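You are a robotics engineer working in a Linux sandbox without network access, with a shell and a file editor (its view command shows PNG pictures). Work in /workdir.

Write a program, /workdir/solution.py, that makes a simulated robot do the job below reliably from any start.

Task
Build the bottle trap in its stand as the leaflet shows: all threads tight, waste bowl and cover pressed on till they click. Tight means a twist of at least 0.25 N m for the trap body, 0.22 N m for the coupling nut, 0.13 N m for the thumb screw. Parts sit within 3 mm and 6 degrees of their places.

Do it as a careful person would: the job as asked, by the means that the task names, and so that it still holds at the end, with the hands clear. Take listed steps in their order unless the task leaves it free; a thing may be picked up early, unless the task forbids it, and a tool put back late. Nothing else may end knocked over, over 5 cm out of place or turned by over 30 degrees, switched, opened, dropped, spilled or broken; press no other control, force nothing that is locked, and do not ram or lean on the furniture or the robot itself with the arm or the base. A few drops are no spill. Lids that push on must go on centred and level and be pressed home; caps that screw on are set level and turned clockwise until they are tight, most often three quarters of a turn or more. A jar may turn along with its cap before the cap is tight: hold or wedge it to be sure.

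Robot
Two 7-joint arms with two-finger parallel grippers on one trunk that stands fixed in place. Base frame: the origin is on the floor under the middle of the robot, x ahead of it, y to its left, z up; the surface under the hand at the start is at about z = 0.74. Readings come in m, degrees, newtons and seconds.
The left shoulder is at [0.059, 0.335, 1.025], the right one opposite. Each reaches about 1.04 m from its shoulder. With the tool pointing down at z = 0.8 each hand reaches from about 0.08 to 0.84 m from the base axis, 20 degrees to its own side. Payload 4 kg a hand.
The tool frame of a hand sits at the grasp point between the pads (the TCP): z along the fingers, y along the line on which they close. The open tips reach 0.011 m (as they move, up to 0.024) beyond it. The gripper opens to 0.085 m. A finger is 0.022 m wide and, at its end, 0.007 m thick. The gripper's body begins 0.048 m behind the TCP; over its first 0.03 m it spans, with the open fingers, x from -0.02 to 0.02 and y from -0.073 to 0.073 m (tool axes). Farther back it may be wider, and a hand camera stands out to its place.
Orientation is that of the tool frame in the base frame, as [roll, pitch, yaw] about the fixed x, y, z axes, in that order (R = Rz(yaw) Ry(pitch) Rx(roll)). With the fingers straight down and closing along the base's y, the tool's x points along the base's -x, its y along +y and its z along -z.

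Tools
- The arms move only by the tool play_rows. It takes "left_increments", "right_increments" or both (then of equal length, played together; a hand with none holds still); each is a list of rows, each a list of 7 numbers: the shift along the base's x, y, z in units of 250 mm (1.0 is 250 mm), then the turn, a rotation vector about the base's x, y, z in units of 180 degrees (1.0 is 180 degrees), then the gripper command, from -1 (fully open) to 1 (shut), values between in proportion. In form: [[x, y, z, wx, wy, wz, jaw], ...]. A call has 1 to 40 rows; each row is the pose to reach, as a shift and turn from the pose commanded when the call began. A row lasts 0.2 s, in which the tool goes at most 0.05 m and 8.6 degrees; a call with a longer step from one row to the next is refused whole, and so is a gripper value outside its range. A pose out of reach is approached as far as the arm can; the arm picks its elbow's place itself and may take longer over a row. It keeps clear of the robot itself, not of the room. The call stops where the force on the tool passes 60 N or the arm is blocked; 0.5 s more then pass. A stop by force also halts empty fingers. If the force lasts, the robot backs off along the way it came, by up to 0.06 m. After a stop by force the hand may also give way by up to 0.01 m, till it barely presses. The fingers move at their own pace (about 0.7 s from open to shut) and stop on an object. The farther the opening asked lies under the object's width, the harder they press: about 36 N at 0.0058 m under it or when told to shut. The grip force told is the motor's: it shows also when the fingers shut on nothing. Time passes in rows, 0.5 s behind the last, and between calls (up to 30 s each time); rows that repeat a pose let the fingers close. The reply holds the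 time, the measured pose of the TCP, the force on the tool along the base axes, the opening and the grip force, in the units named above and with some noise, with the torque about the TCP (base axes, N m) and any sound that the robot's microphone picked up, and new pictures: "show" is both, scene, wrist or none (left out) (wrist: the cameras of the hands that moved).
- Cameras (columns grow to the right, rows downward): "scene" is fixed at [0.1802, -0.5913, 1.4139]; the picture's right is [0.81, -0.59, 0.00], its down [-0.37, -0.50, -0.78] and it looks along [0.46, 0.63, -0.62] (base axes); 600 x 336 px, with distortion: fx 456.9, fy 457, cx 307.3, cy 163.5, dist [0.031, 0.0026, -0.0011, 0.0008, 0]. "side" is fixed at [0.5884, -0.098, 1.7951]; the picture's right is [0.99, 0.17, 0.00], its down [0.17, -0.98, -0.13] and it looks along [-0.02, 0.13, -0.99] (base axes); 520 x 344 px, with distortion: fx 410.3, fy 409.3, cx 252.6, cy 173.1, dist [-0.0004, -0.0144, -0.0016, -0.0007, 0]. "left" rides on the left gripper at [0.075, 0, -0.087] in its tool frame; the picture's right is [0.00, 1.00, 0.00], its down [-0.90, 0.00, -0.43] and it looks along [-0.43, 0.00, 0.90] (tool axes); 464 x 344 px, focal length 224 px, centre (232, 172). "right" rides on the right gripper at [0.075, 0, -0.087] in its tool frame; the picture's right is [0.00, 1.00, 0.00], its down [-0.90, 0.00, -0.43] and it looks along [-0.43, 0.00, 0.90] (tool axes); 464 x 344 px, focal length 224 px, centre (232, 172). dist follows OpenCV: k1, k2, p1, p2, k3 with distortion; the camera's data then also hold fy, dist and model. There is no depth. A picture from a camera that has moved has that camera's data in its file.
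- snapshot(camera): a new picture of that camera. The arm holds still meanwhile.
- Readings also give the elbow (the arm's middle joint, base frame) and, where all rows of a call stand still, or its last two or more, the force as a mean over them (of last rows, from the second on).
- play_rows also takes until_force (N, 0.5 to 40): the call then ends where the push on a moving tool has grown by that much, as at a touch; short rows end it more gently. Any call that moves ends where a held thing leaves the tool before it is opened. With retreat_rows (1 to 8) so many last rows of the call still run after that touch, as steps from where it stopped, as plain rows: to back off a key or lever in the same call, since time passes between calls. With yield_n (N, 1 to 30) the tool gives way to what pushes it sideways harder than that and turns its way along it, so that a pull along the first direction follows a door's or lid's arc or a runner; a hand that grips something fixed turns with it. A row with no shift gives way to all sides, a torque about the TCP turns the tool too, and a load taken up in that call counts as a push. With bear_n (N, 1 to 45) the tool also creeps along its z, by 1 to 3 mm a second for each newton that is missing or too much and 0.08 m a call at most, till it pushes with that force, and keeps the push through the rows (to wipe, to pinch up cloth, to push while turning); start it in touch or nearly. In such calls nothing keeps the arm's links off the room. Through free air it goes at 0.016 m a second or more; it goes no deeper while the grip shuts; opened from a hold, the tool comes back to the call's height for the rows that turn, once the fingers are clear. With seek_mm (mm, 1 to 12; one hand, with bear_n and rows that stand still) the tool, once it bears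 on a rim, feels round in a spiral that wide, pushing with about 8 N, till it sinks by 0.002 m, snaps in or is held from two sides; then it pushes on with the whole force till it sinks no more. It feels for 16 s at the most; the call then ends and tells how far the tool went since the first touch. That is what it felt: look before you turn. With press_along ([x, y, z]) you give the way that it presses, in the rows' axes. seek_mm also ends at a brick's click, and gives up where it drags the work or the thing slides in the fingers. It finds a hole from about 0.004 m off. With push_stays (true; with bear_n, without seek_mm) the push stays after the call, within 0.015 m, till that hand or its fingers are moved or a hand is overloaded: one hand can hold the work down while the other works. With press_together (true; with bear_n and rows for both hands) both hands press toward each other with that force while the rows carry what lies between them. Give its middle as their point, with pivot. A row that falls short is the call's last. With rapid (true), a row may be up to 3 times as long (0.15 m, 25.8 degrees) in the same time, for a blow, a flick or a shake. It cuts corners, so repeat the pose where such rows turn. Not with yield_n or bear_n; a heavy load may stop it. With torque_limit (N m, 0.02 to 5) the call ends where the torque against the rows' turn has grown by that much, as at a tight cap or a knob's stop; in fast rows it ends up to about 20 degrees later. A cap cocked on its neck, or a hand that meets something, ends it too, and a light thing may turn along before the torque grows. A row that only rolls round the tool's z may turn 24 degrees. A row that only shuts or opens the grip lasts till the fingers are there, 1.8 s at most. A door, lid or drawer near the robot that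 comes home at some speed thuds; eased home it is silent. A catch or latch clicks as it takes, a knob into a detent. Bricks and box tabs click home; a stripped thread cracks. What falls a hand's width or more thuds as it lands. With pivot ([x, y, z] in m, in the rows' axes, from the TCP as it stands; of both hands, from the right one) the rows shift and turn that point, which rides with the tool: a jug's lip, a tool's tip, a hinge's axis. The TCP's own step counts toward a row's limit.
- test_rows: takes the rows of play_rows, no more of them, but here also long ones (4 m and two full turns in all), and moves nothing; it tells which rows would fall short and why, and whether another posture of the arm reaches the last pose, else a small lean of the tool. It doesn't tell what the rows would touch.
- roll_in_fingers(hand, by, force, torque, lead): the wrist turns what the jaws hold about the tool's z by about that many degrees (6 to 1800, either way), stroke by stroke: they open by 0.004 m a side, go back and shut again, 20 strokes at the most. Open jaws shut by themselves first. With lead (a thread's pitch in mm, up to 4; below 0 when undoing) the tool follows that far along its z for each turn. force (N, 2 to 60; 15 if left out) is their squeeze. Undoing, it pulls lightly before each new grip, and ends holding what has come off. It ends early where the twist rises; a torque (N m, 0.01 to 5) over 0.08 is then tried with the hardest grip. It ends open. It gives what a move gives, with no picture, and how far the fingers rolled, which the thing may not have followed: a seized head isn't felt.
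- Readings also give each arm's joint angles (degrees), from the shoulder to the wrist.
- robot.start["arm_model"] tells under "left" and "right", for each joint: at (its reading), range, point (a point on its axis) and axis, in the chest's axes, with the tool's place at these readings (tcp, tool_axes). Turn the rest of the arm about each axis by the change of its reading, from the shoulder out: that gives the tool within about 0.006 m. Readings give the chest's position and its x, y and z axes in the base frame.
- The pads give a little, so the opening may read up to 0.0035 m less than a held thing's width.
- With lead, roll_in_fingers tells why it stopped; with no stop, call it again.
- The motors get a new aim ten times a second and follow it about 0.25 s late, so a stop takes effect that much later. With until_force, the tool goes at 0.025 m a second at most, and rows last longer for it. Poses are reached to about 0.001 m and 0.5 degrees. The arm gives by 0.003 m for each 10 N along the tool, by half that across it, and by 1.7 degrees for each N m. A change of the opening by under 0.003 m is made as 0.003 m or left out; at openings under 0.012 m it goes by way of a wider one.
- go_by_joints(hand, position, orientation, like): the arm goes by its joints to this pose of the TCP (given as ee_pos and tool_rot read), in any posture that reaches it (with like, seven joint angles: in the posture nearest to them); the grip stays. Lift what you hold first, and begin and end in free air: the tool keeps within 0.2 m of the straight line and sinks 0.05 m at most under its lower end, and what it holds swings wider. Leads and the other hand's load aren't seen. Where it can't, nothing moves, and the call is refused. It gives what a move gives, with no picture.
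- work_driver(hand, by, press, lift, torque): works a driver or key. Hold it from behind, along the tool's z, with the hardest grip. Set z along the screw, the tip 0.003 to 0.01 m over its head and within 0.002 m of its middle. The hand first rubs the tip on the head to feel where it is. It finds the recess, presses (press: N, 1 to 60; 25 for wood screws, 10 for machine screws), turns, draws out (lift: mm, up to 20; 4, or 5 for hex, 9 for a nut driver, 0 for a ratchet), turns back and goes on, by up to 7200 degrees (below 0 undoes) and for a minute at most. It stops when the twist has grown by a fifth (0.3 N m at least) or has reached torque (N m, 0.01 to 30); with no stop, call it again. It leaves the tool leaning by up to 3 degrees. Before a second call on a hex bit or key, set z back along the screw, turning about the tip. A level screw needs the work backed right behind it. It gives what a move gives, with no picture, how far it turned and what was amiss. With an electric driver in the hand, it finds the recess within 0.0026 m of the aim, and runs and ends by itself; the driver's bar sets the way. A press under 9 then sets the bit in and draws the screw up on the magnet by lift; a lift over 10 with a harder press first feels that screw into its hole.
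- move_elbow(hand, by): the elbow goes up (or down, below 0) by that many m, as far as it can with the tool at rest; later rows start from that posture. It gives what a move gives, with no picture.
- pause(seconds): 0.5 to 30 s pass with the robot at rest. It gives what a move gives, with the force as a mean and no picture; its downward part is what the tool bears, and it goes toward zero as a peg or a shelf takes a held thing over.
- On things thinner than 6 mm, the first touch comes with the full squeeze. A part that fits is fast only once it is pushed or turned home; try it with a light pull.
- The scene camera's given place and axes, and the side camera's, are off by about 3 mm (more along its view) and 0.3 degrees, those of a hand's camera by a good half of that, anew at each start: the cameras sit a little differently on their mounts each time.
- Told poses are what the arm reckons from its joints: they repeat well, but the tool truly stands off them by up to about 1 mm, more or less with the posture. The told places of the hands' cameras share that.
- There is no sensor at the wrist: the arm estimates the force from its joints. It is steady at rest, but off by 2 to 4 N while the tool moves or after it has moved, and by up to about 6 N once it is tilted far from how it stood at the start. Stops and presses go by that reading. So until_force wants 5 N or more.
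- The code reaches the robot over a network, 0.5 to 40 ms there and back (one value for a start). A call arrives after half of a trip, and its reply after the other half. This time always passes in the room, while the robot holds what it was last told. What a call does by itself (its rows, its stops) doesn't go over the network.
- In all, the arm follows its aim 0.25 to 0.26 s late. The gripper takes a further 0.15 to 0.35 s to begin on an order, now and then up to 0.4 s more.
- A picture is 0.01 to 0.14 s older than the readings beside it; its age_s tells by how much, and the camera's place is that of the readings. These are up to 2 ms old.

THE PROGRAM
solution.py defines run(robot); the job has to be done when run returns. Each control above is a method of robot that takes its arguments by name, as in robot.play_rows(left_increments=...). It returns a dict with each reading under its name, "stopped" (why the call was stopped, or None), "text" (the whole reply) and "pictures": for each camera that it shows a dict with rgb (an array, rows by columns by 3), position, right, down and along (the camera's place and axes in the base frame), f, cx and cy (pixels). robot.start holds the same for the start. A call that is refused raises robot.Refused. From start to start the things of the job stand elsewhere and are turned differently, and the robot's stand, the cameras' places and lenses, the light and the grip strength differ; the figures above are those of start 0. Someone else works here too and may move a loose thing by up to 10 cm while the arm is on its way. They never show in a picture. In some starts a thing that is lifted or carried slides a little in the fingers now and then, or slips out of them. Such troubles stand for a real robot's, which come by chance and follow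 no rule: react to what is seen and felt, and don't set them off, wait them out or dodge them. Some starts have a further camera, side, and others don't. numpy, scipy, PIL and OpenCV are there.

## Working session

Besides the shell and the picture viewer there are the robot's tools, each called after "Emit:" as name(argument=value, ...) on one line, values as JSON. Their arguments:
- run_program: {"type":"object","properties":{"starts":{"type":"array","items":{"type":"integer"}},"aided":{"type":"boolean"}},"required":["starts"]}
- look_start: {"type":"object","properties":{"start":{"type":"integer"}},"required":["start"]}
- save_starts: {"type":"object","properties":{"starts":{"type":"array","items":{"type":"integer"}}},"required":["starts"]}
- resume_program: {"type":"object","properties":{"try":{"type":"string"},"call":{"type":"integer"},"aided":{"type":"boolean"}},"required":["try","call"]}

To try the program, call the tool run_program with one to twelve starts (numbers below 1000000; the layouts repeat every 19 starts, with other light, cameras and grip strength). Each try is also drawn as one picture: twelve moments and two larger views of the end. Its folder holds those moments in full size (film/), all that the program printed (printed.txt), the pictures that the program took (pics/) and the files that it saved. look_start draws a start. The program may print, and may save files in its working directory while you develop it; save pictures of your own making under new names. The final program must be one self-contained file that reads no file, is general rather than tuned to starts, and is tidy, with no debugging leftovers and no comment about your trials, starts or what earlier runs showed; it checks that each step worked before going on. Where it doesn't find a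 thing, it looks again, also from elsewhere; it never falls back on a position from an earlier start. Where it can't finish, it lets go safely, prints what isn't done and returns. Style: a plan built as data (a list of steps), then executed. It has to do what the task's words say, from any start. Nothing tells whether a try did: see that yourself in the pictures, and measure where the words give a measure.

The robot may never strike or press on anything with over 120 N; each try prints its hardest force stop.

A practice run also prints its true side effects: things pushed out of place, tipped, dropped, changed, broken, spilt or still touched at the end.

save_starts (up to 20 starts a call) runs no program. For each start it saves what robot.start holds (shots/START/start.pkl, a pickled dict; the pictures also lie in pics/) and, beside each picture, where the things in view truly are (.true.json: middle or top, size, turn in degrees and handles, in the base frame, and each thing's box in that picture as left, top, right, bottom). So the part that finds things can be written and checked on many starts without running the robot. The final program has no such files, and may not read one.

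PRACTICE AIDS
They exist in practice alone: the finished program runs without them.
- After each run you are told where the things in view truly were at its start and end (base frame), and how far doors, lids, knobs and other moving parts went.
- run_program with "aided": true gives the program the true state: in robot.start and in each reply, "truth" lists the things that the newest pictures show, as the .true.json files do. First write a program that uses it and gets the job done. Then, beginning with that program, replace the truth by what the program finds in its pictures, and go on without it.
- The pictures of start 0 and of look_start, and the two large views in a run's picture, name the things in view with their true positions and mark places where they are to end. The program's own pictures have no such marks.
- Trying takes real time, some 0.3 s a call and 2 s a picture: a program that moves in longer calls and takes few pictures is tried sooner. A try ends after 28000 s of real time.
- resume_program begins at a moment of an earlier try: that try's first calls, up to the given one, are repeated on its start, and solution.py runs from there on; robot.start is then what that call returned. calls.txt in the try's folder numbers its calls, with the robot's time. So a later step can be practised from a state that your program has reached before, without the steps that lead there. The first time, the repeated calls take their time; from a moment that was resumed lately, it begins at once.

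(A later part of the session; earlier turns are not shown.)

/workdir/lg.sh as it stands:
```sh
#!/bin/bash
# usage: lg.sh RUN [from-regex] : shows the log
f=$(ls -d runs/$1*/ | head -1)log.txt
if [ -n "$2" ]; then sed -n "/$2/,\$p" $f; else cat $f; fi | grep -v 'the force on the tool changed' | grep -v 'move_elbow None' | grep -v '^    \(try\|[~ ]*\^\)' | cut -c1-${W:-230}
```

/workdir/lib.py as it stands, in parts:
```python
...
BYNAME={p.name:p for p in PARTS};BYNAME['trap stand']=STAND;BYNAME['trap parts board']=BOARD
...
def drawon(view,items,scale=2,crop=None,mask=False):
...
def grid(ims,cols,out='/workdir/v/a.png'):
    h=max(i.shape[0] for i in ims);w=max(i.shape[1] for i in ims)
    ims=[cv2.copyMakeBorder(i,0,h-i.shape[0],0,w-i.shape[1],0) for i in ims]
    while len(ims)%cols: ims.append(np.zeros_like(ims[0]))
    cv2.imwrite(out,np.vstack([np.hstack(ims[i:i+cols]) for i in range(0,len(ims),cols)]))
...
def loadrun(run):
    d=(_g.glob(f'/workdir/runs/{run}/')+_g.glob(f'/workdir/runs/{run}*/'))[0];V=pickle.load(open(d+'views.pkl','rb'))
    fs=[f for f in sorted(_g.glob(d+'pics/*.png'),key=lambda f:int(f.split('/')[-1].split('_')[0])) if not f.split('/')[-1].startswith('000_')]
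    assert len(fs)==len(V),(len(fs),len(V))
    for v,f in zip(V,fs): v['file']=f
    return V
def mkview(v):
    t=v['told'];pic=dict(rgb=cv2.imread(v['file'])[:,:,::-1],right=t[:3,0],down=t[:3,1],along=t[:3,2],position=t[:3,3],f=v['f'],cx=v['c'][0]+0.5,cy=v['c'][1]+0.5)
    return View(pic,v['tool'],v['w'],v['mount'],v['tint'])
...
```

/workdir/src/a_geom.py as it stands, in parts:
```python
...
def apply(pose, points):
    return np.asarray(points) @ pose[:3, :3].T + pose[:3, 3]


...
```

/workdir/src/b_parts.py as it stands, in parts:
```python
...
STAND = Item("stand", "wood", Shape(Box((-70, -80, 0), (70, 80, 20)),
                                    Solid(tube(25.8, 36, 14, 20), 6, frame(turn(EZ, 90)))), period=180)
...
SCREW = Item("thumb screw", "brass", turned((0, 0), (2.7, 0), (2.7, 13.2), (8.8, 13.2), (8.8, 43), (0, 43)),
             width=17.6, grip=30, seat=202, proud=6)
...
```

```bash
cd /workdir && W=230 ./lg.sh 047_start2 'place ==== trap body' | head -150
```

```text
 327  465.7  place ==== trap body
 327  465.7    relocate trap body
 327  465.7    relocate coupling nut
 327  465.7      pick coupling nut left pitch 0 w 51 cost 3.2 posture [ 0.49 40.83 51.19] -> [  0.48  39.08 -88.33]
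 331  475.6        confirm: 0.77/0.78 [542.7 390.5 755.8] yaw 0.0 tilt 0.2 TRUE [543. 391.] yaw -122.0 tilt 0 z [0.756, 0.785]
 334  477.9        confirm: 0.64/0.78 [542.6 390.7 755.8] yaw 0.1 tilt 0.2 TRUE [543. 391.] yaw -122.0 tilt 0 z [0.756, 0.785]
 350  491.5        grip: l [543.  390.8 790.3] F[-1.1 -1.7 -1. ] T[ 0.47 -0.15 -0.01] w 50.2 g 44
 356  501.1      check_held: in hand [-0.8 -1.  34.5] axis [  0.29  -0.05 -57.3 ] | [513.3 224.3 903.3] yaw 119.8 tilt 0.3 TRUE [514. 225.] yaw -2.0 tilt 0 z [0.903, 0.932]
 358  505.4      feel: False l [516.8 225.3 790.3] F[-0.9 -0.4  5.1] T[ 0.22 -0.16  0.  ] w 50.2 g 45 goal [515.7 225.4 786.6] foot 755.8
 358  505.4      let_go  part [515.6 224.8 755.8] yaw 119.8 tilt 0.3
 361  508.2      search ['coupling nut']
 374  525.8      search: [('coupling nut', '[514.9 224.2 756. ] yaw 5.6 tilt 0.0', 'TRUE [516. 225.] yaw -2.0 tilt 0 z [0.756, 0.785]')]
 374  525.8    relocate trap body
 374  525.8      pick trap body left pitch 90 w 59 cost 3.8 posture [  0.57  50.95 -83.12] -> [  0.44  33.81 -46.64]
 379  539.2        confirm: 0.70/0.71 [618.1 390.8 786.9] yaw -2.3 tilt 91.5 TRUE [637. 352.] yaw -2.0 tilt 90 z [0.741, 0.821]
 382  541.2        confirm: 0.70/0.71 [618.2 391.  786.8] yaw -2.2 tilt 91.5 TRUE [637. 352.] yaw -2.0 tilt 90 z [0.741, 0.821]
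 388  548.5        grip: l [618.3 378.8 796. ] F[ 0.7 -0.7 -0.5] T[0.18 0.19 0.06] w 58.5 g 44
 392  554.4      check_held: in hand [11.3 -0.6  9.4] axis [-57.3   -0.23   0.05] | [479.7 199.5 934.2] yaw -64.2 tilt 91.5 TRUE [455. 164.] yaw -63.0 tilt 90 z [0.889, 0.968]
 394  559.4      feel: True l [470.9 193.7 795.7] F[-1.4 -0.3  1.1] T[ 0.2  -0.09 -0.08] w 58.5 g 44 goal [470.1 193.7 792.6] foot 786.5
 394  559.4      let_go  part [481.  199.2 786.5] yaw -64.2 tilt 91.5
 396  561.6      search ['trap body']
 409  579.6      search: [('trap body', '[480.5 198.4 786.7] yaw -62.7 tilt 90.7', 'TRUE [456. 164.] yaw -63.0 tilt 90 z [0.741, 0.821]')]
 409  579.6    pick trap body right pitch 40 w 42 cost 3.8 posture [  0.4   41.42 -15.32] -> [  0.52  35.91 -93.6 ]
 416  608.3      confirm: 0.69/0.71 [480.5 198.  786.7] yaw -62.6 tilt 90.8 TRUE [456. 164.] yaw -63.0 tilt 90 z [0.741, 0.821]
 419  610.4      confirm: 0.76/0.71 [479.3 197.6 786.6] yaw -62.8 tilt 90.8 TRUE [456. 164.] yaw -63.0 tilt 90 z [0.741, 0.821]
 424  617.9      grip: r [398.7 156.9 791.4] F[ 0.1  0.1 -1.3] T[ 0.09 -0.17  0.01] w 41.0 g 44
 431  631.7    check_held: in hand [-53.5  -0.   73. ] axis [ 36.85  -0.06 -43.88] | [568.2  -2.7 855.5] yaw 150.1 tilt 0.2 TRUE [568.  -1.] yaw 150.0 tilt 1 z [0.854, 0.931]
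 431  631.7    find_tower: stand 0.70 [584.8  49.2 755.9] yaw 0.2 tilt 0.0 | trap cup [585.7  49.6 775.9] yaw 60.1 tilt 0.0 TRUE [586.  51.] yaw -90.0 tilt 0 z [0.776, 0.834]
 439  640.9    feel: True r [584.1  43.6 918.8] F[ 0.8 -0.7  1.6] T[ 0.06 -0.03  0.16] w 41.0 g 44 goal [584.   43.8 913.2] foot 828.5
 439  640.9    let_go  part [586.   49.3 828.5] yaw 149.7 tilt 0.1
 443  643.9    inspect: True 0.83 [584.9  50.1 827.1] yaw 149.9 tilt 0.5 vs [585.7  49.6 826.9] TRUE [585.  52.] yaw 150.0 tilt 0 z [0.827, 0.903]
 443  643.9  point ==== trap body
 462  678.0    find_tower: stand 0.73 [584.3  50.2 755.9] yaw -0.0 tilt 0.0 | trap body [584.3  51.4 826.9] yaw 149.4 tilt 0.0 TRUE [585.  52.] yaw 150.0 tilt 0 z [0.827, 0.903]
 484  699.9  screw ==== trap body
 488  704.5  recover #### TowerMoved('the stand is not where it was')
 504  728.8  screw ==== trap body
 511  741.3    find_tower: stand 0.76 [581.1  50.2 755.9] yaw -56.8 tilt 0.0 | trap body [581.3  50.2 826.9] yaw -134.7 tilt 0.0 TRUE [582.  51.] yaw -82.0 tilt 0 z [0.827, 0.903]
 531  762.5    stroke: twist 0.00 left 810 l [582.8  50.9 914. ] F[-1.3 -1.2 -0.9] T[ 0.2  -0.18 -0.13] w 52.4 g 0 yaw -163.5
 544  780.8    stroke: twist 0.00 left 541 l [583.3  50.3 912.7] F[-1.9 -0.7  0. ] T[ 0.28 -0.36 -0.05] w 52.4 g 0 yaw -162.0
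 557  799.5    stroke: twist 0.00 left 271 l [582.9  50.5 911.3] F[-1.1 -0.8 -0.6] T[ 0.3  -0.1   0.08] w 52.4 g 0 yaw -163.3
 567  819.3    stroke: twist 0.00 left 2 l [583.6  50.3 909.5] F[-0.7 -0.6  0.1] T[ 0.32 -0.11 -0.1 ] w 52.4 g 0 yaw -163.0
 573  830.1      ! play_rows stopped in row 7 (left hand): the torque grew by the amount asked; the commanded pose is now the measured one
 578  835.0    stroke: twist 0.48 left 0 l [583.4  50.8 907.5] F[-0.5 -1.2 -0.2] T[ 0.29 -0.09 -0.02] w 52.4 g 0 yaw 90.5
 590  845.0      ! play_rows stopped in row 3 (left hand): the torque grew by the amount asked; the commanded pose is now the measured one
 597  852.3    stroke: twist 0.52 left 0 l [583.5  50.4 906. ] F[-1.4  0.4  0.4] T[ 0.06 -0.08 -0.09] w 52.1 g 0 yaw 101.2
 598  854.0  place ==== dip pipe
 598  854.0    pick dip pipe left pitch 0 w 32 cost 3.8 posture [ 0.59 62.78  1.88] -> [ 0.64 76.61 -1.68]
 603  862.3      confirm: 0.65/0.67 [621.9 265.9 756. ] yaw -8.7 tilt 0.1 TRUE [623. 267.] yaw -53.0 tilt 0 z [0.756, 0.883]
 606  864.1      confirm: 0.69/0.67 [622.1 266.1 755.9] yaw -8.7 tilt 0.2 TRUE [623. 267.] yaw -53.0 tilt 0 z [0.756, 0.883]
 622  878.3      grip: l [621.8 266.3 877.2] F[-1.1  0.4  0.1] T[ 0.14 -0.12 -0.1 ] w 31.9 g 45
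 626  883.3    check_held: in hand [ -0.4   1.5 121.3] axis [  0.2   -0.24 -57.3 ] | [531.7  74.6 908.4] yaw -26.8 tilt 0.2 TRUE [533.  75.] yaw -71.0 tilt 1 z [0.908, 1.036]
 626  883.3    find_tower: stand 0.73 [581.2  49.4 755.9] yaw -56.9 tilt 0.0 | trap body [581.4  50.  820.9] yaw -154.8 tilt 0.0 TRUE [583.  51.] yaw -99.0 tilt 0 z [0.821, 0.897]
 637  899.4    feel: False l [582.1  50.3 946.3] F[-1.2  0.9  4.8] T[ 0.18  0.11 -0.09] w 31.9 g 44 goal [581.8  50.9 942.6] foot 825.0
 637  899.4    let_go  part [581.9  49.4 825. ] yaw -26.8 tilt 0.1
 642  903.3    inspect: False 0.50 [583.2  49.  824. ] yaw -26.8 tilt 1.1 vs [581.4  50.  825.3] TRUE [583.  50.] yaw -71.0 tilt 0 z [0.825, 0.952]
 655  920.9    examine: True 0.32/0.67 [581.4  50.  825.3] yaw -26.8 tilt 0.0 TRUE [583.  50.] yaw -71.0 tilt 0 z [0.825, 0.952]
 655  920.9  place ==== pipe washer
 655  920.9    pick pipe washer left pitch 0 w 8 cost 3.2 posture [  0.41  30.54 -37.12] -> [  0.63  72.59 -30.34]
 660  933.5      confirm: 0.61/0.68 [460.  269.9 763.2] yaw -0.0 tilt 0.0 TRUE [461. 271.] yaw -90.0 tilt 0 z [0.763, 0.77]
 663  936.2      confirm: 0.76/0.68 [460.1 270.7 763.2] yaw -0.0 tilt 0.1 TRUE [461. 271.] yaw -90.0 tilt 0 z [0.763, 0.77]
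 674  945.0      grip: l [451.8 285.1 791.2] F[-1.1 -1.1  0.6] T[ 0.28 -0.26 -0.06] w 7.6 g 45
 678  950.8    check_held: in hand [-1.7 16.9 28.4] axis [  0.01  -0.82 -57.29] | [525.   46.4 963.8] yaw -26.6 tilt 0.8 TRUE [526.  46.] yaw -119.0 tilt 1 z [0.964, 0.972]
 678  950.8    find_tower: stand 0.73 [581.4  49.6 755.9] yaw -56.9 tilt 0.0 | dip pipe [582.1  49.7 825.3] yaw -26.8 tilt 0.0 TRUE [583.  50.] yaw -71.0 tilt 0 z [0.825, 0.952]
 682  954.3    check_held: in hand [-2.3 17.2 28.2] axis [  0.29  -1.23 -57.29] | [581.4  50.5 960.5] yaw -26.7 tilt 0.6 TRUE [583.  51.] yaw -119.0 tilt 1 z [0.96, 0.968]
 695  964.1    let_go  part [582.3  49.6 948.6] yaw -26.7 tilt 0.2
 710  983.6    examine: True 0.59/0.68 [582.1  49.7 899.9] yaw -26.7 tilt 0.0 TRUE [583.  50.] yaw -113.0 tilt 0 z [0.9, 0.907]
 710  983.6  place ==== slip ring
 710  983.6    pick slip ring left pitch 0 w 41 cost 3.2 posture [  0.41  30.28 -56.95] -> [ 0.63 74.13 -1.69]
 716  997.3      confirm: 0.59/0.64 [460.5 355.3 763. ] yaw -0.0 tilt 0.0 TRUE [461. 356.] yaw -90.0 tilt 0 z [0.763, 0.768]
 719 1000.0      confirm: 0.74/0.64 [460.4 355.6 763. ] yaw -0.0 tilt 0.0 TRUE [461. 356.] yaw -90.0 tilt 0 z [0.763, 0.768]
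 733 1010.8      grip: l [459.7 355.8 785.7] F[-1.  -1.5  0. ] T[ 0.43 -0.2  -0.1 ] w 40.3 g 45
 738 1018.4    check_held: in hand [ 0.3  1.  22.7] axis [  0.03  -0.06 -57.3 ] | [532.1  73.7 963.9] yaw -86.8 tilt 0.3 TRUE [533.  74.] yaw -176.0 tilt 0 z [0.964, 0.969]
 738 1018.4    find_tower: stand 0.71 [581.4  49.5 755.9] yaw -56.9 tilt 0.0 | dip pipe [582.5  49.6 825.3] yaw -26.8 tilt 0.0 TRUE [583.  50.] yaw -72.0 tilt 0 z [0.825, 0.952]
 748 1031.9    feel: True l [582.9  50.5 930. ] F[-1.3 -0.7  1.1] T[ 0.38 -0.23 -0.09] w 40.3 g 44 goal [582.7  50.6 925.7] foot 907.3
 748 1031.9    let_go  part [582.6  49.4 907.3] yaw -86.8 tilt 0.3
 763 1051.3    examine: True 0.57/0.64 [582.5  49.6 906.9] yaw -86.8 tilt 0.0 TRUE [584.  50.] yaw -176.0 tilt 0 z [0.907, 0.912]
 763 1051.3  place ==== coupling nut
 763 1051.3    pick coupling nut left pitch 0 w 51 cost 3.4 posture [  0.48  38.86 -19.16] -> [ 0.63 73.82 -1.68]
 768 1062.3        search ['thumb screw']
 812 1125.7  recover #### Trouble('the right hand did not arrive (it fell short)')
 816 1131.6  place ==== coupling nut
 816 1131.6    pick coupling nut left pitch 0 w 51 cost 3.4 posture [  0.48  38.98 -49.07] -> [ 0.63 73.82 -1.68]
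 820 1137.4      confirm: 0.88/0.78 [515.6 224.5 756.1] yaw 5.6 tilt 0.0 TRUE [516. 225.] yaw -2.0 tilt 0 z [0.756, 0.785]
 823 1140.0      confirm: 0.77/0.78 [515.4 225.  756.1] yaw 5.6 tilt 0.1 TRUE [516. 225.] yaw -2.0 tilt 0 z [0.756, 0.785]
 838 1152.7      grip: l [516.  224.4 790.7] F[-1.8 -0.6  2.3] T[ 0.26 -0.18 -0.06] w 50.5 g 44
 843 1159.9    check_held: in hand [ 0.   0.8 34.6] axis [  0.29  -0.22 -57.3 ] | [532.4  73.2 964. ] yaw -56.6 tilt 0.2 TRUE [533.  73.] yaw -64.0 tilt 0 z [0.964, 0.993]
 843 1159.9    find_tower: stand 0.73 [581.5  49.6 755.9] yaw -56.9 tilt 0.0 | dip pipe [582.4  49.3 825.3] yaw -26.8 tilt 0.0 TRUE [583.  50.] yaw -71.0 tilt 0 z [0.825, 0.952]
 853 1174.1    feel: True l [583.1  50.3 930.4] F[-1.8 -0.6 -0.1] T[ 0.33 -0.31 -0.04] w 50.5 g 44 goal [582.5  50.  923.6] foot 895.8
 858 1178.5    check_held: in hand [ 0.2  1.1 34.7] axis [  0.44  -0.23 -57.3 ] | [533.   73.5 963.5] yaw -56.6 tilt 0.4 TRUE [533.  74.] yaw -64.0 tilt 0 z [0.963, 0.992]
 858 1178.5    find_tower: stand 0.73 [581.5  49.5 755.9] yaw -56.9 tilt 0.0 | dip pipe [582.3  49.1 825.3] yaw -26.8 tilt 0.0 TRUE [583.  50.] yaw -71.0 tilt 0 z [0.825, 0.952]
 868 1192.9    feel: True l [582.6  50.6 928.6] F[-1.6 -1.1 -2.5] T[ 0.34 -0.25 -0.16] w 50.5 g 44 goal [582.3  50.2 923.6] foot 893.9
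 868 1192.9    let_go  part [582.5  49.6 893.9] yaw -56.5 tilt 0.2
 872 1196.3    inspect: True 0.47 [581.8  49.5 894. ] yaw -56.5 tilt 0.5 vs [582.3  49.1 892.9] TRUE [583.  51.] yaw -64.0 tilt 0 z [0.893, 0.922]
 872 1196.3  screw ==== coupling nut
 876 1202.5    find_tower: stand 0.74 [581.6  49.7 755.9] yaw -56.9 tilt 0.0 | coupling nut [581.5  50.1 892.9] yaw -56.5 tilt 0.0 TRUE [583.  51.] yaw -64.0 tilt 0 z [0.893, 0.922]
 896 1224.3    stroke: twist 0.00 left 810 l [583.1  50.2 925.6] F[-1.6 -0.6 -0.5] T[ 0.19 -0.17 -0.09] w 61.2 g 0 yaw -163.3
 909 1242.7    stroke: twist 0.00 left 541 l [582.9  50.7 924.9] F[-1.3 -1.1  0.1] T[ 0.19 -0.11 -0.05] w 61.2 g 0 yaw -163.1
 921 1260.2    stroke: twist 0.00 left 271 l [583.   49.7 923. ] F[-1.4 -0.6  0.1] T[ 0.13 -0.34 -0.03] w 61.2 g 0 yaw -163.0
 936 1283.6    stroke: twist 0.00 left 1 l [583.3  51.3 921.6] F[-1.1  0.5 -0.6] T[ 0.11 -0.08 -0.12] w 61.2 g 0 yaw -163.0
 948 1298.9      ! play_rows stopped in row 5 (left hand): the torque grew by the amount asked; the commanded pose is now the measured one
 957 1308.3    stroke: twist 0.46 left 0 l [583.8  50.9 921.1] F[-0.9  0.1  0.1] T[ 0.07 -0.08 -0.06] w 61.2 g 0 yaw 89.5
 965 1315.6      ! play_rows stopped in row 2 (left hand): the torque grew by the amount asked; the commanded pose is now the measured one
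 971 1321.7    stroke: twist 0.53 left 0 l [584.3  51.7 918.8] F[-1.1 -1.1  0. ] T[ 0.12 -0.17 -0.11] w 60.8 g 0 yaw 102.8
 972 1323.0  place ==== waste bowl
 972 1323.0    pick waste bowl left pitch 0 w 48 cost 3.8 posture [ 0.59 56.61 -0.54] -> [ 0.66 84.85 -1.68]
 978 1335.5      confirm: 0.68/0.73 [459.9 -80.3 756.2] yaw -0.2 tilt 0.1 TRUE [461. -79.] yaw -90.0 tilt 0 z [0.756, 0.804]
 981 1337.9      confirm: 0.70/0.73 [459.9 -79.9 756.3] yaw -0.2 tilt 0.0 TRUE [461. -79.] yaw -90.0 tilt 0 z [0.756, 0.804]
 997 1350.8      grip: l [459.8 -79.6 818.8] F[-0.8 -1.2 -0.9] T[ 0.27 -0.13 -0.08] w 48.3 g 45
1001 1355.7    check_held: in hand [-0.2  1.  62.5] axis [ -0.11  -0.12 -57.3 ] | [531.3  73.6 964.2] yaw 18.5 tilt 0.5 TRUE [532.  74.] yaw -71.0 tilt 0 z [0.964, 1.012]
1001 1355.7    find_tower: stand 0.74 [581.7  48.8 755.9] yaw -57.1 tilt 0.0 | dip pipe [582.4  48.9 825.3] yaw -26.8 tilt 0.0 TRUE [583.  50.] yaw -76.0 tilt 0 z [0.825, 0.952]
1011 1366.0    feel: True l [583.4  49.5 998.2] F[-1.4 -0.4  0.4] T[ 0.18 -0.09 -0.21] w 48.3 g 45 goal [583.1  49.6 993.7] foot 935.7
1011 1366.0    let_go  part [582.5  49.1 935.7] yaw 18.5 tilt 0.2
1015 1369.0    inspect: True 0.49 [581.9  48.9 935.4] yaw 18.5 tilt 0.2 vs [582.4  48.9 935.1] TRUE [583.  49.] yaw -72.0 tilt 0 z [0.935, 0.983]
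1015 1369.0  press ==== waste bowl
1018 1370.9    find_tower: stand 0.59 [581.8  49.1 755.9] yaw -57.0 tilt 0.0 | waste bowl [581.8  49.4 935.1] yaw 18.5 tilt 0.0 TRUE [583.  49.] yaw -72.0 tilt 0 z [0.935, 0.983]
1040 1390.9    ! play_rows None heard: snap
1043 1393.6  place ==== waste gasket
1043 1393.6    pick waste gasket left pitch 0 w 8 cost 3.9 posture [ 0.63 61.09 32.99] -> [ 0.65 82.83 41.38]
1046 1397.8      confirm: 0.54/0.73 [550.1 -82.1 763.4] yaw 0.0 tilt 0.0 TRUE [552. -82.] yaw -93.0 tilt 0 z [0.763, 0.768]
1049 1400.7      confirm: 0.68/0.73 [550.6 -81.9 763.3] yaw 0.0 tilt 0.1 TRUE [552. -82.] yaw -93.0 tilt 0 z [0.763, 0.768]
1062 1410.7      grip: l [525.4 -89.  789.6] F[-0.4 -0.9 -0.5] T[ 0.34  0.02 -0.03] w 7.2 g 45
1066 1415.8    check_held: in hand [ -0.4 -25.5  26.3] axis [  0.14   0.18 -57.3 ] | [564.4 101.7 994.1] yaw 3.1 tilt 0.1 TRUE [565. 101.] yaw -92.0 tilt 3 z [0.993, 1.002]
1066 1415.8    find_tower: stand 0.61 [581.7  49.5 755.9] yaw -57.0 tilt 0.0 | waste bowl [582.2  49.6 933.9] yaw -56.7 tilt 0.0 TRUE [583.  50.] yaw -72.0 tilt 0 z [0.934, 0.982]
1070 1419.2    check_held: in hand [ -0.7 -24.9  25.6] axis [  0.63   1.49 -57.28] | [581.1  49.4 991.2] yaw 3.2 tilt 1.5 TRUE [582.  49.] yaw -93.0 tilt 3 z [0.99, 0.999]
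1079 1426.3    let_go  part [582.1  49.3 981. ] yaw 3.2 tilt 0.2
1092 1442.5    examine: True 0.44/0.73 [582.2  49.6 974.3] yaw 3.2 tilt 0.0 TRUE [583.  50.] yaw -94.0 tilt 0 z [0.974, 0.979]
1092 1442.5  place ==== fibre washer
1092 1442.5    pick fibre washer right pitch 0 w 60 cost 4.5 posture [  0.64  60.76 -35.78] -> [ 0.71 95.05  3.2 ]
1099 1457.5      confirm: 0.68/0.83 [640.6 -80.8 763.3] yaw -0.4 tilt 0.0 TRUE [641. -79.] yaw -90.0 tilt 0 z [0.763, 0.767]
1103 1461.8      confirm: 0.79/0.83 [640.4 -80.2 763.3] yaw -0.4 tilt 0.0 TRUE [641. -79.] yaw -90.0 tilt 0 z [0.763, 0.767]
1114 1471.2      grip: r [640.2 -80.3 782.6] F[-1.7  0.1 -0.6] T[-0.25 -0.22 -0.06] w 58.9 g 45
1119 1478.1    check_held: in hand [ 0.5 -0.2 19.3] axis [  0.1   -0.01 -57.3 ] | [535.8  19.1 993.8] yaw -26.8 tilt 0.2 TRUE [536.  20.] yaw -116.0 tilt 0 z [0.993, 0.998]
1119 1478.1    find_tower: stand 0.73 [582.3  49.5 755.9] yaw -56.8 tilt 0.0 | waste bowl [582.8  49.  933.9] yaw -56.7 tilt 0.0 TRUE [583.  50.] yaw -72.0 tilt 0 z [0.934, 0.982]
1129 1486.8    feel: False r [581.9  49.3 998.5] F[-1.1  2.   5.3] T[-0.28  0.01  0.21] w 58.9 g 45 goal [582.4  48.6 994.4] foot 979.2
1129 1486.8    let_go  part [582.4  49.8 979.2] yaw -26.3 tilt 0.3
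1133 1491.6  recover #### Trouble('the right hand did not arrive (it fell short)')
1137 1498.8  place ==== fibre washer
1137 1498.8    level_ring 
1159 1528.7      feel: True l [ 582.4   49.  1004.9] F[-3.   1.2  4.9] T[ 0.25 -0.02 -0.22] w 45.6 g 2 goal [582.8  49.  993.1] 
1168 1536.9      feel: True l [ 584.1   48.3 1004. ] F[-1.5  1.4  3.1] T[ 0.03  0.02 -0.27] w 52.1 g 1 goal [583.7  48.5 993.1] 
1177 1544.0      feel: True l [ 582.6   49.  1003.6] F[-0.2 -0.7  1.8] T[ 0.17 -0.1  -0.24] w 52.1 g 1 goal [581.9  49.4 993.1] 
1186 1551.7      feel: True l [ 582.8   49.5 1003. ] F[-1.3 -0.6  0.9] T[ 0.14 -0.3  -0.21] w 54.7 g 0 goal [583.2  49.9 993.1] 
1195 1559.2      feel: True l [ 583.4   48.4 1003.2] F[-0.3 -1.   0.9] T[ 0.25 -0.22 -0.06] w 54.7 g 0 goal [582.3  48.1 993.1] 
1209 1575.9    examine: True 0.50/0.83 [582.8  49.  979.1] yaw -26.3 tilt 0.0 TRUE [583.  50.] yaw -114.0 tilt 0 z [0.979, 0.983]
1209 1575.9  place ==== waste strainer
1209 1575.9    pick waste strainer right pitch 0 w 59 cost 3.9 posture [ 0.42 31.26  0.05] -> [ 0.71 96.04  3.13]
1214 1586.3      confirm: 0.73/0.75 [ 456.  -229.3  756.2] yaw -0.0 tilt 0.1 TRUE [ 456. -228.] yaw 28.0 tilt 0 z [0.756, 0.775]
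1218 1590.7      confirm: 0.74/0.75 [ 455.8 -229.2  756.2] yaw -0.0 tilt 0.2 TRUE [ 456. -228.] yaw 28.0 tilt 0 z [0.756, 0.775]
1234 1603.8      grip: r [ 456.2 -228.5  787.8] F[-0.8  0.7  1.2] T[-0.37  0.07 -0.04] w 58.5 g 45
1239 1611.1    check_held: in hand [-0.4  0.  31.7] axis [  0.32  -0.13 -57.3 ] | [537.7  19.2 994.8] yaw 17.9 tilt 0.2 TRUE [538.  20.] yaw 45.0 tilt 0 z [0.994, 1.014]
```

```bash
cd /workdir && ls start0/pics v | head -60; ls runs/047_start1 runs/047_start1/film; cat start0/pics/000_scene.json | head -c 1500
```

```text
start0/pics:
000_left.json
000_left.png
000_right.json
000_right.png
000_scene.json
000_scene.png
000_side.json
000_side.png

v:
a.png
all_scene.png
b.png
c.png
m1.py
s0_left.png
s0_right.png
s0_scene.png
s0_side.png
tab.txt
runs/047_start1:
calls.txt
film
film.png
log.txt
pics
printed.txt
solution.py
views.pkl

runs/047_start1/film:
00_0s.png
01_63s.png
02_131s.png
03_210s.png
04_292s.png
05_445s.png
06_612s.png
07_882s.png
08_1032s.png
09_1268s.png
10_1484s.png
11_1758s.png
{"position": [0.1802, -0.5913, 1.4139], "right": [0.8086, -0.5884, 0.0], "down": [-0.3652, -0.5019, -0.784], "along": [0.4613, 0.6339, -0.6207], "f": 456.9, "cx": 307.3, "cy": 163.5, "fy": 457.0, "dist": [0.031, 0.0026, -0.0011, 0.0008, 0], "model": "radial", "age_s": 0.043}
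```

View /workdir/start0/pics/000_scene.png

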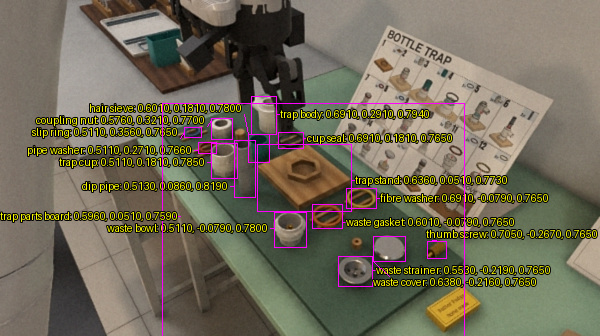

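```bash
cd /workdir && ls runs | head -30; ls runs/001*/ runs/001*/pics runs/002*/pics runs/003*/pics | head -70; cat e1.py | head -40
```

```text
002_start0
003_start1
004_start1
005_start0
005_start1
005_start17
005_start2
005_start5
005_start8
006_start7
007_start7
008_start7
009_start7
010_start7
011_start7
012_start7
013_start7
014_start7
015_start7
016_start7
017_start7
018_start7
019_start7
020_start7
021_start7
022_start7
023_start7
024_start7
025_start7
026_start7
runs/002_start0/pics:
000_left.json
000_left.png
000_right.json
000_right.png
000_scene.json
000_scene.png
000_side.json
000_side.png
004_right.json
004_right.png
007_right.json
007_right.png
009_right.json
009_right.png
011_right.json
011_right.png
014_right.json
014_right.png
016_right.json
016_right.png
018_right.json
018_right.png
021_right.json
021_right.png
023_right.json
023_right.png
027_right.json
027_right.png
029_right.json
029_right.png
031_right.json
031_right.png
034_right.json
034_right.png
037_right.json
037_right.png
040_right.json
040_right.png
045_left.json
045_left.png
047_left.json
047_left.png
049_left.json
049_left.png
051_left.json
051_left.png
055_left.json
055_left.png
058_left.json
058_left.png
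062_left.json
062_left.png
065_left.json
065_left.png

runs/003_start1/pics:
000_left.json
000_left.png
000_right.json
000_right.png
000_scene.json
000_scene.png
000_side.json
000_side.png
008_left.json
008_left.png
010_left.json
010_left.png
012_left.json
def run(robot):
    L=Arm(robot,'left');R=Arm(robot,'right')
    o=L.go([0.45,0.40,1.1]); print(o['text'])
    R.go([0.55,-0.1,1.1]);R.info()
    for (x,z) in [(0.915,0.93),(0.868,0.857),(0.825,0.79)]:
        for y in [0.075,-0.065,-0.2]:
            R.look([x,y,z],0.165,0,32 if z>0.8 else 22);R.info()
    R.go(R.p+[-0.1,0,0.15],DOWN)
    R.look([0.636,0.051,0.78],0.19,0,-25);R.info()
    R.look([0.553,-0.219,0.77],0.17,0,0);R.info()
    R.look([0.638,-0.216,0.77],0.17,0,25);R.info()
    R.look([0.705,-0.267,0.77],0.17,0,0);R.info()
    R.go(R.p+[0,0,0.1])
    R.look([0.511,-0.079,0.79],0.17,0,0);R.info()
    R.look([0.511,-0.079,0.79],0.17,0,35);R.info()
    R.go(R.p+[0,0,0.1])
    R.go([0.4,-0.3,1.1],DOWN)
    L.look([0.511,0.181,0.80],0.17,0,35);L.info()
    L.look([0.511,0.181,0.81],0.17,0,0);L.info()
    L.look([0.511,0.271,0.78],0.16,0,10);L.info()
    L.look([0.576,0.321,0.78],0.16,0,10);L.info()
    L.go(L.p+[0,0,0.1])
    L.look([0.691,0.291,0.82],0.17,0,25);L.info()
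    L.go(L.p+[0,0,0.1])
    L.look([0.601,0.181,0.81],0.17,0,-15);L.info()
    L.go([0.35,0.2,1.0])
    L.look([0.513,0.086,0.83],0.2,0,40);L.info()
    L.go([0.35,0.3,1.1],DOWN)
    print(robot.snapshot(camera='left').keys())ls: cannot access 'runs/001*/': No such file or directory
ls: cannot access 'runs/001*/pics': No such file or directory
```

```bash
cd /workdir && python3 - <<'E'
import cv2,numpy as np
fs=['004','007','009','011','014','016']
ims=[cv2.imread(f'runs/002_start0/pics/{f}_right.png')[::-1,::-1] for f in fs]
cv2.imwrite('v/a.png',np.vstack([np.hstack(ims[:3]),np.hstack(ims[3:])]))
E
```

```text
(no output)
```

View /workdir/v/a.png

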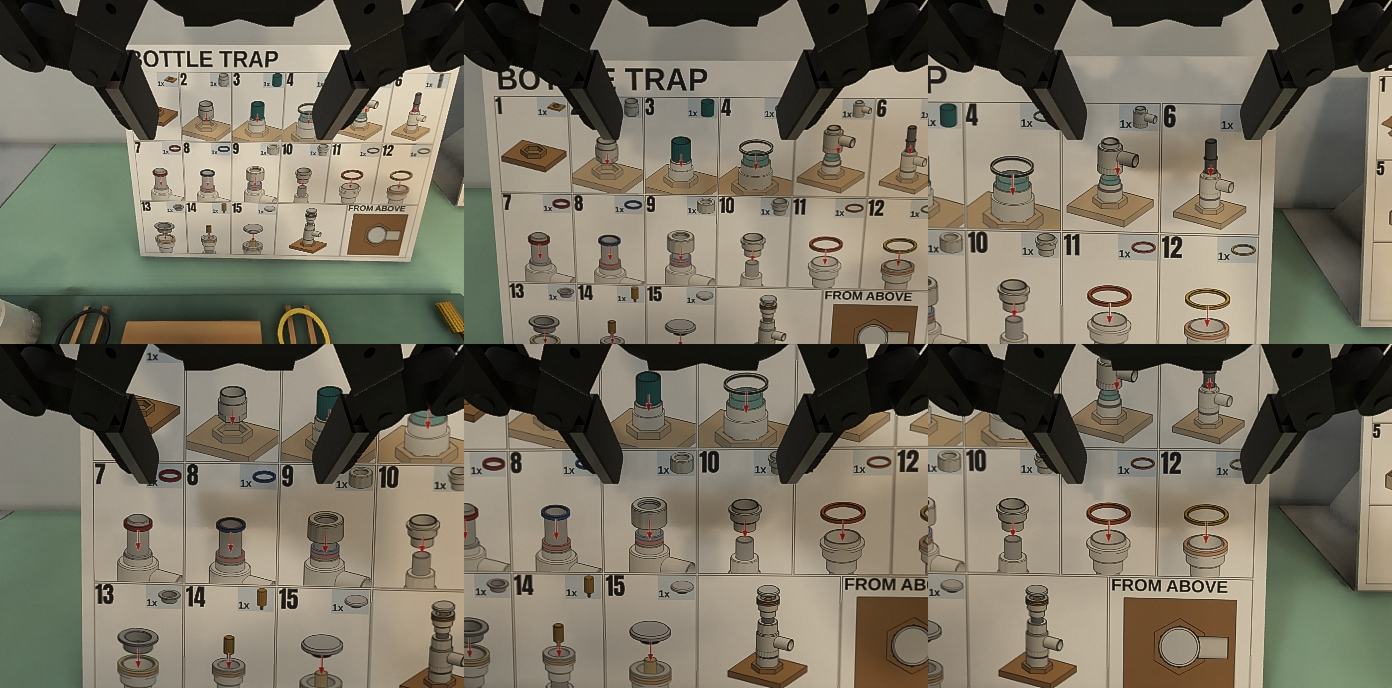

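```bash
cd /workdir && cat > u2.py <<'E'
from lib import *
ims=[]
for run in ('047_start1','047_start3','047_start5'):
    V=loadrun(run)
    for i,v in enumerate(V):
        if v['held']=='thumb screw' and abs((v['tool']@v['in_hand'])[2,2])>0.9:
            w=mkview(v);things=[(BYNAME[n].shape,p) for n,p in v['poses'].items() if n in('waste strainer',)]
            ims.append(drawon(w,things+[(STAND.shape,v['stand'])],1));print(run,i,v['call'],v['in_hand'][:3,2]*57)
grid(ims[:9],3)
E
python3 u2.py
```

```text
047_start1 99 1010 [-53.553   0.106 -19.521]
047_start1 107 1056 [-53.583   0.11  -19.437]
047_start1 115 1104 [ 53.45    0.064 -19.803]
047_start1 128 1184 [-53.616  -0.167 -19.347]
047_start1 136 1241 [ 49.432  -0.029 -28.381]
047_start1 144 1298 [-53.527  -0.091 -19.592]
047_start3 122 1102 [-53.582   0.101 -19.44 ]
047_start3 130 1152 [ 49.304   0.28  -28.602]
047_start3 138 1205 [-53.678   0.174 -19.173]
047_start3 146 1259 [ 49.369  -0.309 -28.489]
047_start5 129 1126 [ 43.725  -0.097 -36.566]
```

View /workdir/v/a.png

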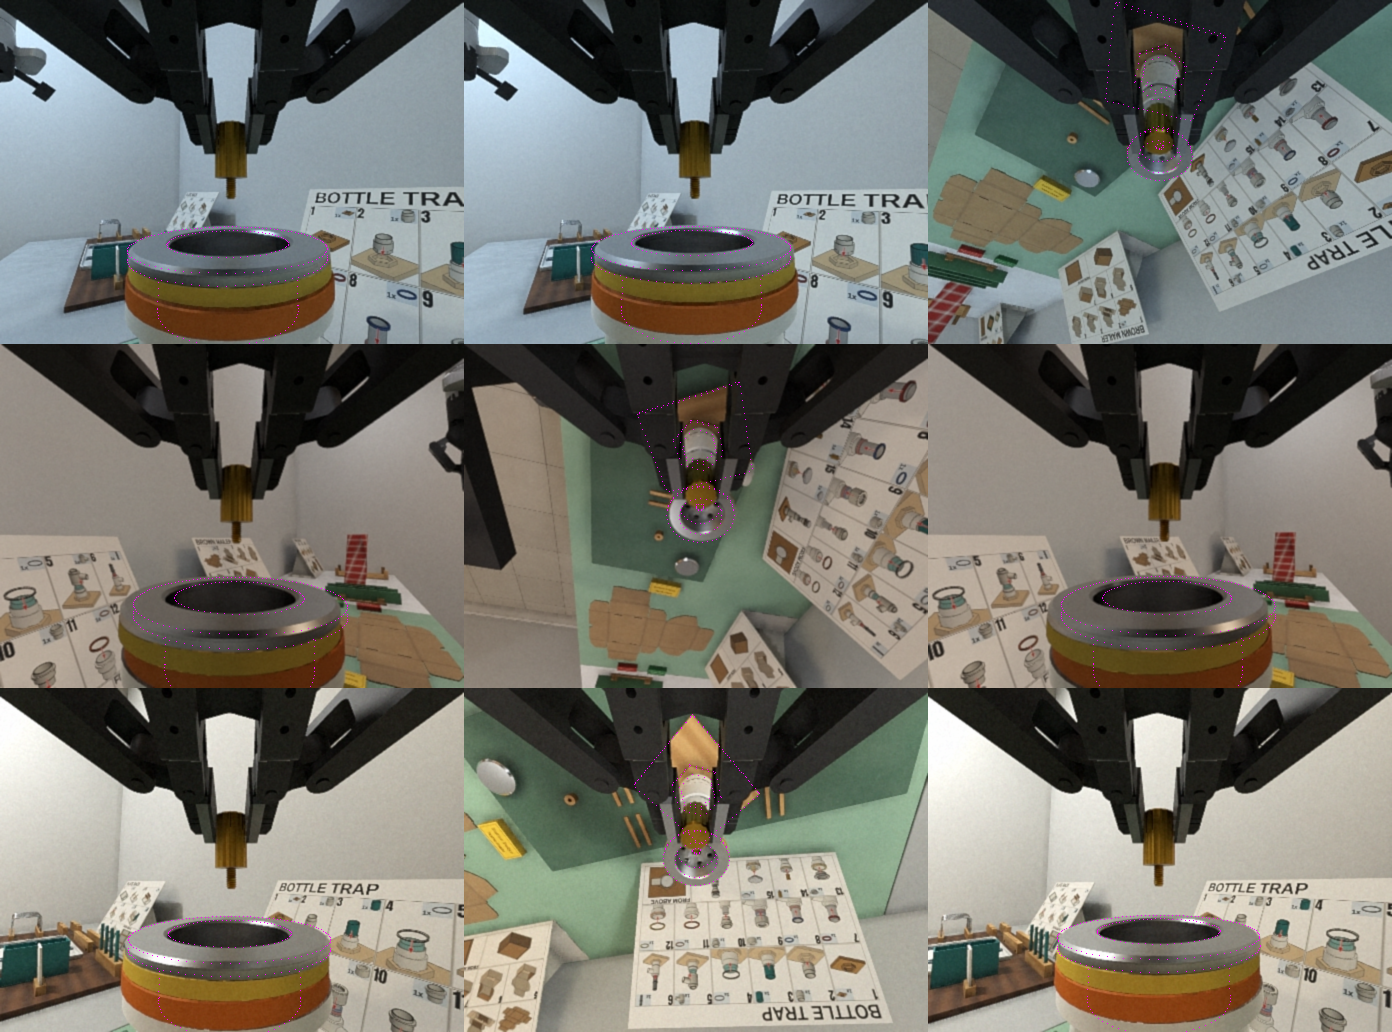

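```bash
cd /workdir && cat > u3.py <<'E'
from lib import *
for run in ('047_start1','047_start2','047_start3','047_start5'):
    V=loadrun(run);last=None
    print(run)
    for i,v in enumerate(V):
        t=v['truth'].get('thumb screw')
        if not t or v['held']=='thumb screw': continue
        k=(t['yaw'],tuple(t['centre']))
        P=v['poses'].get('thumb screw')
        if k!=last: print(i,v['call'],k,None if P is None else apply(P,SCREW.shape.middle).round(4))
        last=k
E
python3 u3.py | cut -c1-120 | awk 'NR<70'; grep -n "search \[\|####" runs/047_start{2,3,5}/log.txt | cut -c1-150
```

```text
047_start1
0 3 (86.0, (0.662, -0.206, 0.765)) None
10 49 (169.0, (0.659, -0.206, 0.765)) [ 0.662 -0.207  0.765]
37 380 (169.0, (0.66, -0.205, 0.765)) [ 0.662 -0.207  0.765]
101 1026 (169.0, (0.494, -0.164, 0.765)) [ 0.495 -0.165  0.765]
109 1072 (-12.0, (0.5, -0.164, 0.765)) [ 0.495 -0.165  0.765]
117 1122 (-162.0, (0.493, -0.217, 0.765)) [ 0.495 -0.225  0.765]
130 1200 (-163.0, (0.574, 0.155, 0.765)) [0.575 0.155 0.765]
138 1256 (-163.0, (0.515, 0.257, 0.765)) [0.515 0.255 0.765]
047_start2
0 3 (21.0, (0.477, 0.039, 0.765)) None
10 52 (107.0, (0.476, 0.041, 0.765)) [0.477 0.038 0.765]
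59 488 (98.0, (0.488, -0.049, 0.765)) [0.477 0.038 0.765]
65 603 (98.0, (0.488, -0.05, 0.765)) [0.477 0.038 0.765]
103 978 (98.0, (0.489, -0.05, 0.765)) None
134 1327 (128.0, (0.575, 0.205, 0.765)) [0.575 0.205 0.765]
142 1380 (158.0, (0.536, -0.215, 0.765)) [ 0.535 -0.215  0.765]
150 1451 (158.0, (0.555, -0.216, 0.765)) [ 0.555 -0.215  0.765]
047_start3
0 3 (-88.0, (0.53, -0.153, 0.765)) None
10 52 (-51.0, (0.532, -0.155, 0.765)) [ 0.529 -0.155  0.765]
96 983 (38.0, (0.485, -0.154, 0.765)) [ 0.486 -0.155  0.765]
124 1122 (-24.0, (0.548, -0.236, 0.765)) [ 0.546 -0.235  0.765]
132 1166 (-24.0, (0.546, -0.235, 0.765)) [ 0.546 -0.235  0.765]
140 1222 (-24.0, (0.547, -0.235, 0.765)) [ 0.546 -0.235  0.765]
047_start5
0 3 (-47.0, (0.561, -0.326, 0.765)) None
84 774 (-47.0, (0.561, -0.325, 0.765)) [ 0.562 -0.325  0.765]
131 1142 (-48.0, (0.584, -0.317, 0.765)) [ 0.586 -0.313  0.765]
runs/047_start2/log.txt:60: 176  251.8  recover #### Trouble('the cup seal does not sit right')
runs/047_start2/log.txt:67: 216  307.6  recover #### Trouble('the cup seal does not sit right')
runs/047_start2/log.txt:74: 252  361.4  recover #### Trouble('the cup seal does not sit right')
runs/047_start2/log.txt:81: 289  413.2  recover #### Trouble('the cup seal does not sit right')
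runs/047_start2/log.txt:97: 361  508.2      search ['coupling nut']
runs/047_start2/log.txt:110: 396  561.6      search ['trap body']
runs/047_start2/log.txt:131: 488  704.5  recover #### TowerMoved('the stand is not where it was')
runs/047_start2/log.txt:184: 768 1062.3        search ['thumb screw']
runs/047_start2/log.txt:192: 812 1125.7  recover #### Trouble('the right hand did not arrive (it fell short)')
runs/047_start2/log.txt:257:1133 1491.6  recover #### Trouble('the right hand did not arrive (it fell short)')
runs/047_start2/log.txt:287:1253 1623.3    search ['thumb screw']
runs/047_start2/log.txt:292:1272 1653.4        search ['thumb screw']
runs/047_start2/log.txt:293:1275 1661.8  recover #### Trouble('the right hand did not arrive (it fell short)')
runs/047_start2/log.txt:305:1311 1716.0  recover #### TowerMoved('the stand is not where it was')
runs/047_start2/log.txt:326:1364 1802.7  recover #### TowerMoved('the stand is not where it was')
runs/047_start2/log.txt:338:1395 1858.1  recover #### Trouble('the right hand did not arrive (it fell short)')
runs/047_start2/log.txt:342:1400 1865.6  recover #### Trouble('the right hand did not arrive (it fell short)')
runs/047_start2/log.txt:351:1434 1905.7  recover #### TowerMoved('the stand is not where it was')
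runs/047_start2/log.txt:363:1466 1961.6  recover #### Trouble('the right hand did not arrive (it fell short)')
runs/047_start3/log.txt:70: 209  299.8      search ['trap body']
runs/047_start3/log.txt:101: 416  571.6  recover #### TowerMoved('the stand is not where it was')
runs/047_start3/log.txt:218: 980 1222.2      search ['thumb screw']
runs/047_start3/log.txt:221: 997 1251.3        search ['thumb screw']
runs/047_start3/log.txt:223:1011 1273.8  recover #### Trouble('moved: thumb screw')
runs/047_start3/log.txt:227:1019 1286.9        search ['thumb screw']
runs/047_start3/log.txt:230:1033 1307.5  recover #### Trouble('moved: thumb screw')
runs/047_start3/log.txt:233:1040 1318.5        search ['thumb screw']
runs/047_start3/log.txt:235:1054 1340.7  recover #### Trouble('moved: thumb screw')
runs/047_start3/log.txt:239:1062 1354.7        search ['thumb screw']
runs/047_start3/log.txt:242:1076 1375.6  recover #### Trouble('moved: thumb screw')
runs/047_start3/log.txt:250:1102 1412.5  recover #### TowerMoved('the stand is not where it was')
runs/047_start3/log.txt:265:1152 1486.4  recover #### TowerMoved('the stand is not where it was')
runs/047_start3/log.txt:278:1205 1562.3  recover #### TowerMoved('the stand is not where it was')
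runs/047_start5/log.txt:60: 175  255.6  recover #### Trouble('the cup seal does not sit right')
runs/047_start5/log.txt:74: 243  352.7  recover #### TowerMoved('the stand is not where it was')
runs/047_start5/log.txt:115: 464  661.0  recover #### TowerMoved('the stand is not where it was')
runs/047_start5/log.txt:191: 839 1139.1        search ['waste gasket']
runs/047_start5/log.txt:195: 853 1159.8  recover #### Trouble('moved: waste gasket')
runs/047_start5/log.txt:200: 879 1191.5  recover #### Trouble('the fingers missed the waste gasket')
runs/047_start5/log.txt:202: 884 1199.0    search ['waste gasket']
runs/047_start5/log.txt:242:1061 1401.0        search ['thumb screw']
runs/047_start5/log.txt:245:1074 1420.4  recover #### Trouble('moved: thumb screw')
runs/047_start5/log.txt:248:1082 1436.2        search ['thumb screw']
runs/047_start5/log.txt:251:1095 1455.9  recover #### Trouble('moved: thumb screw')
runs/047_start5/log.txt:258:1126 1495.7  recover #### TowerMoved('the stand is not where it was')
runs/047_start5/log.txt:268:1159 1556.2        search ['thumb screw']
runs/047_start5/log.txt:271:1173 1576.9  recover #### Trouble('moved: thumb screw')
runs/047_start5/log.txt:274:1182 1594.5        search ['thumb screw']
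runs/047_start5/log.txt:278:1197 1616.2  recover #### Trouble('moved: thumb screw')
runs/047_start5/log.txt:281:1205 1632.6        search ['thumb screw']
runs/047_start5/log.txt:284:1219 1653.2  recover #### Trouble('moved: thumb screw')
runs/047_start5/log.txt:287:1227 1671.6        search ['thumb screw']
runs/047_start5/log.txt:290:1241 1691.5  recover #### Trouble('moved: thumb screw')
runs/047_start5/log.txt:293:1249 1707.9        search ['thumb screw']
```

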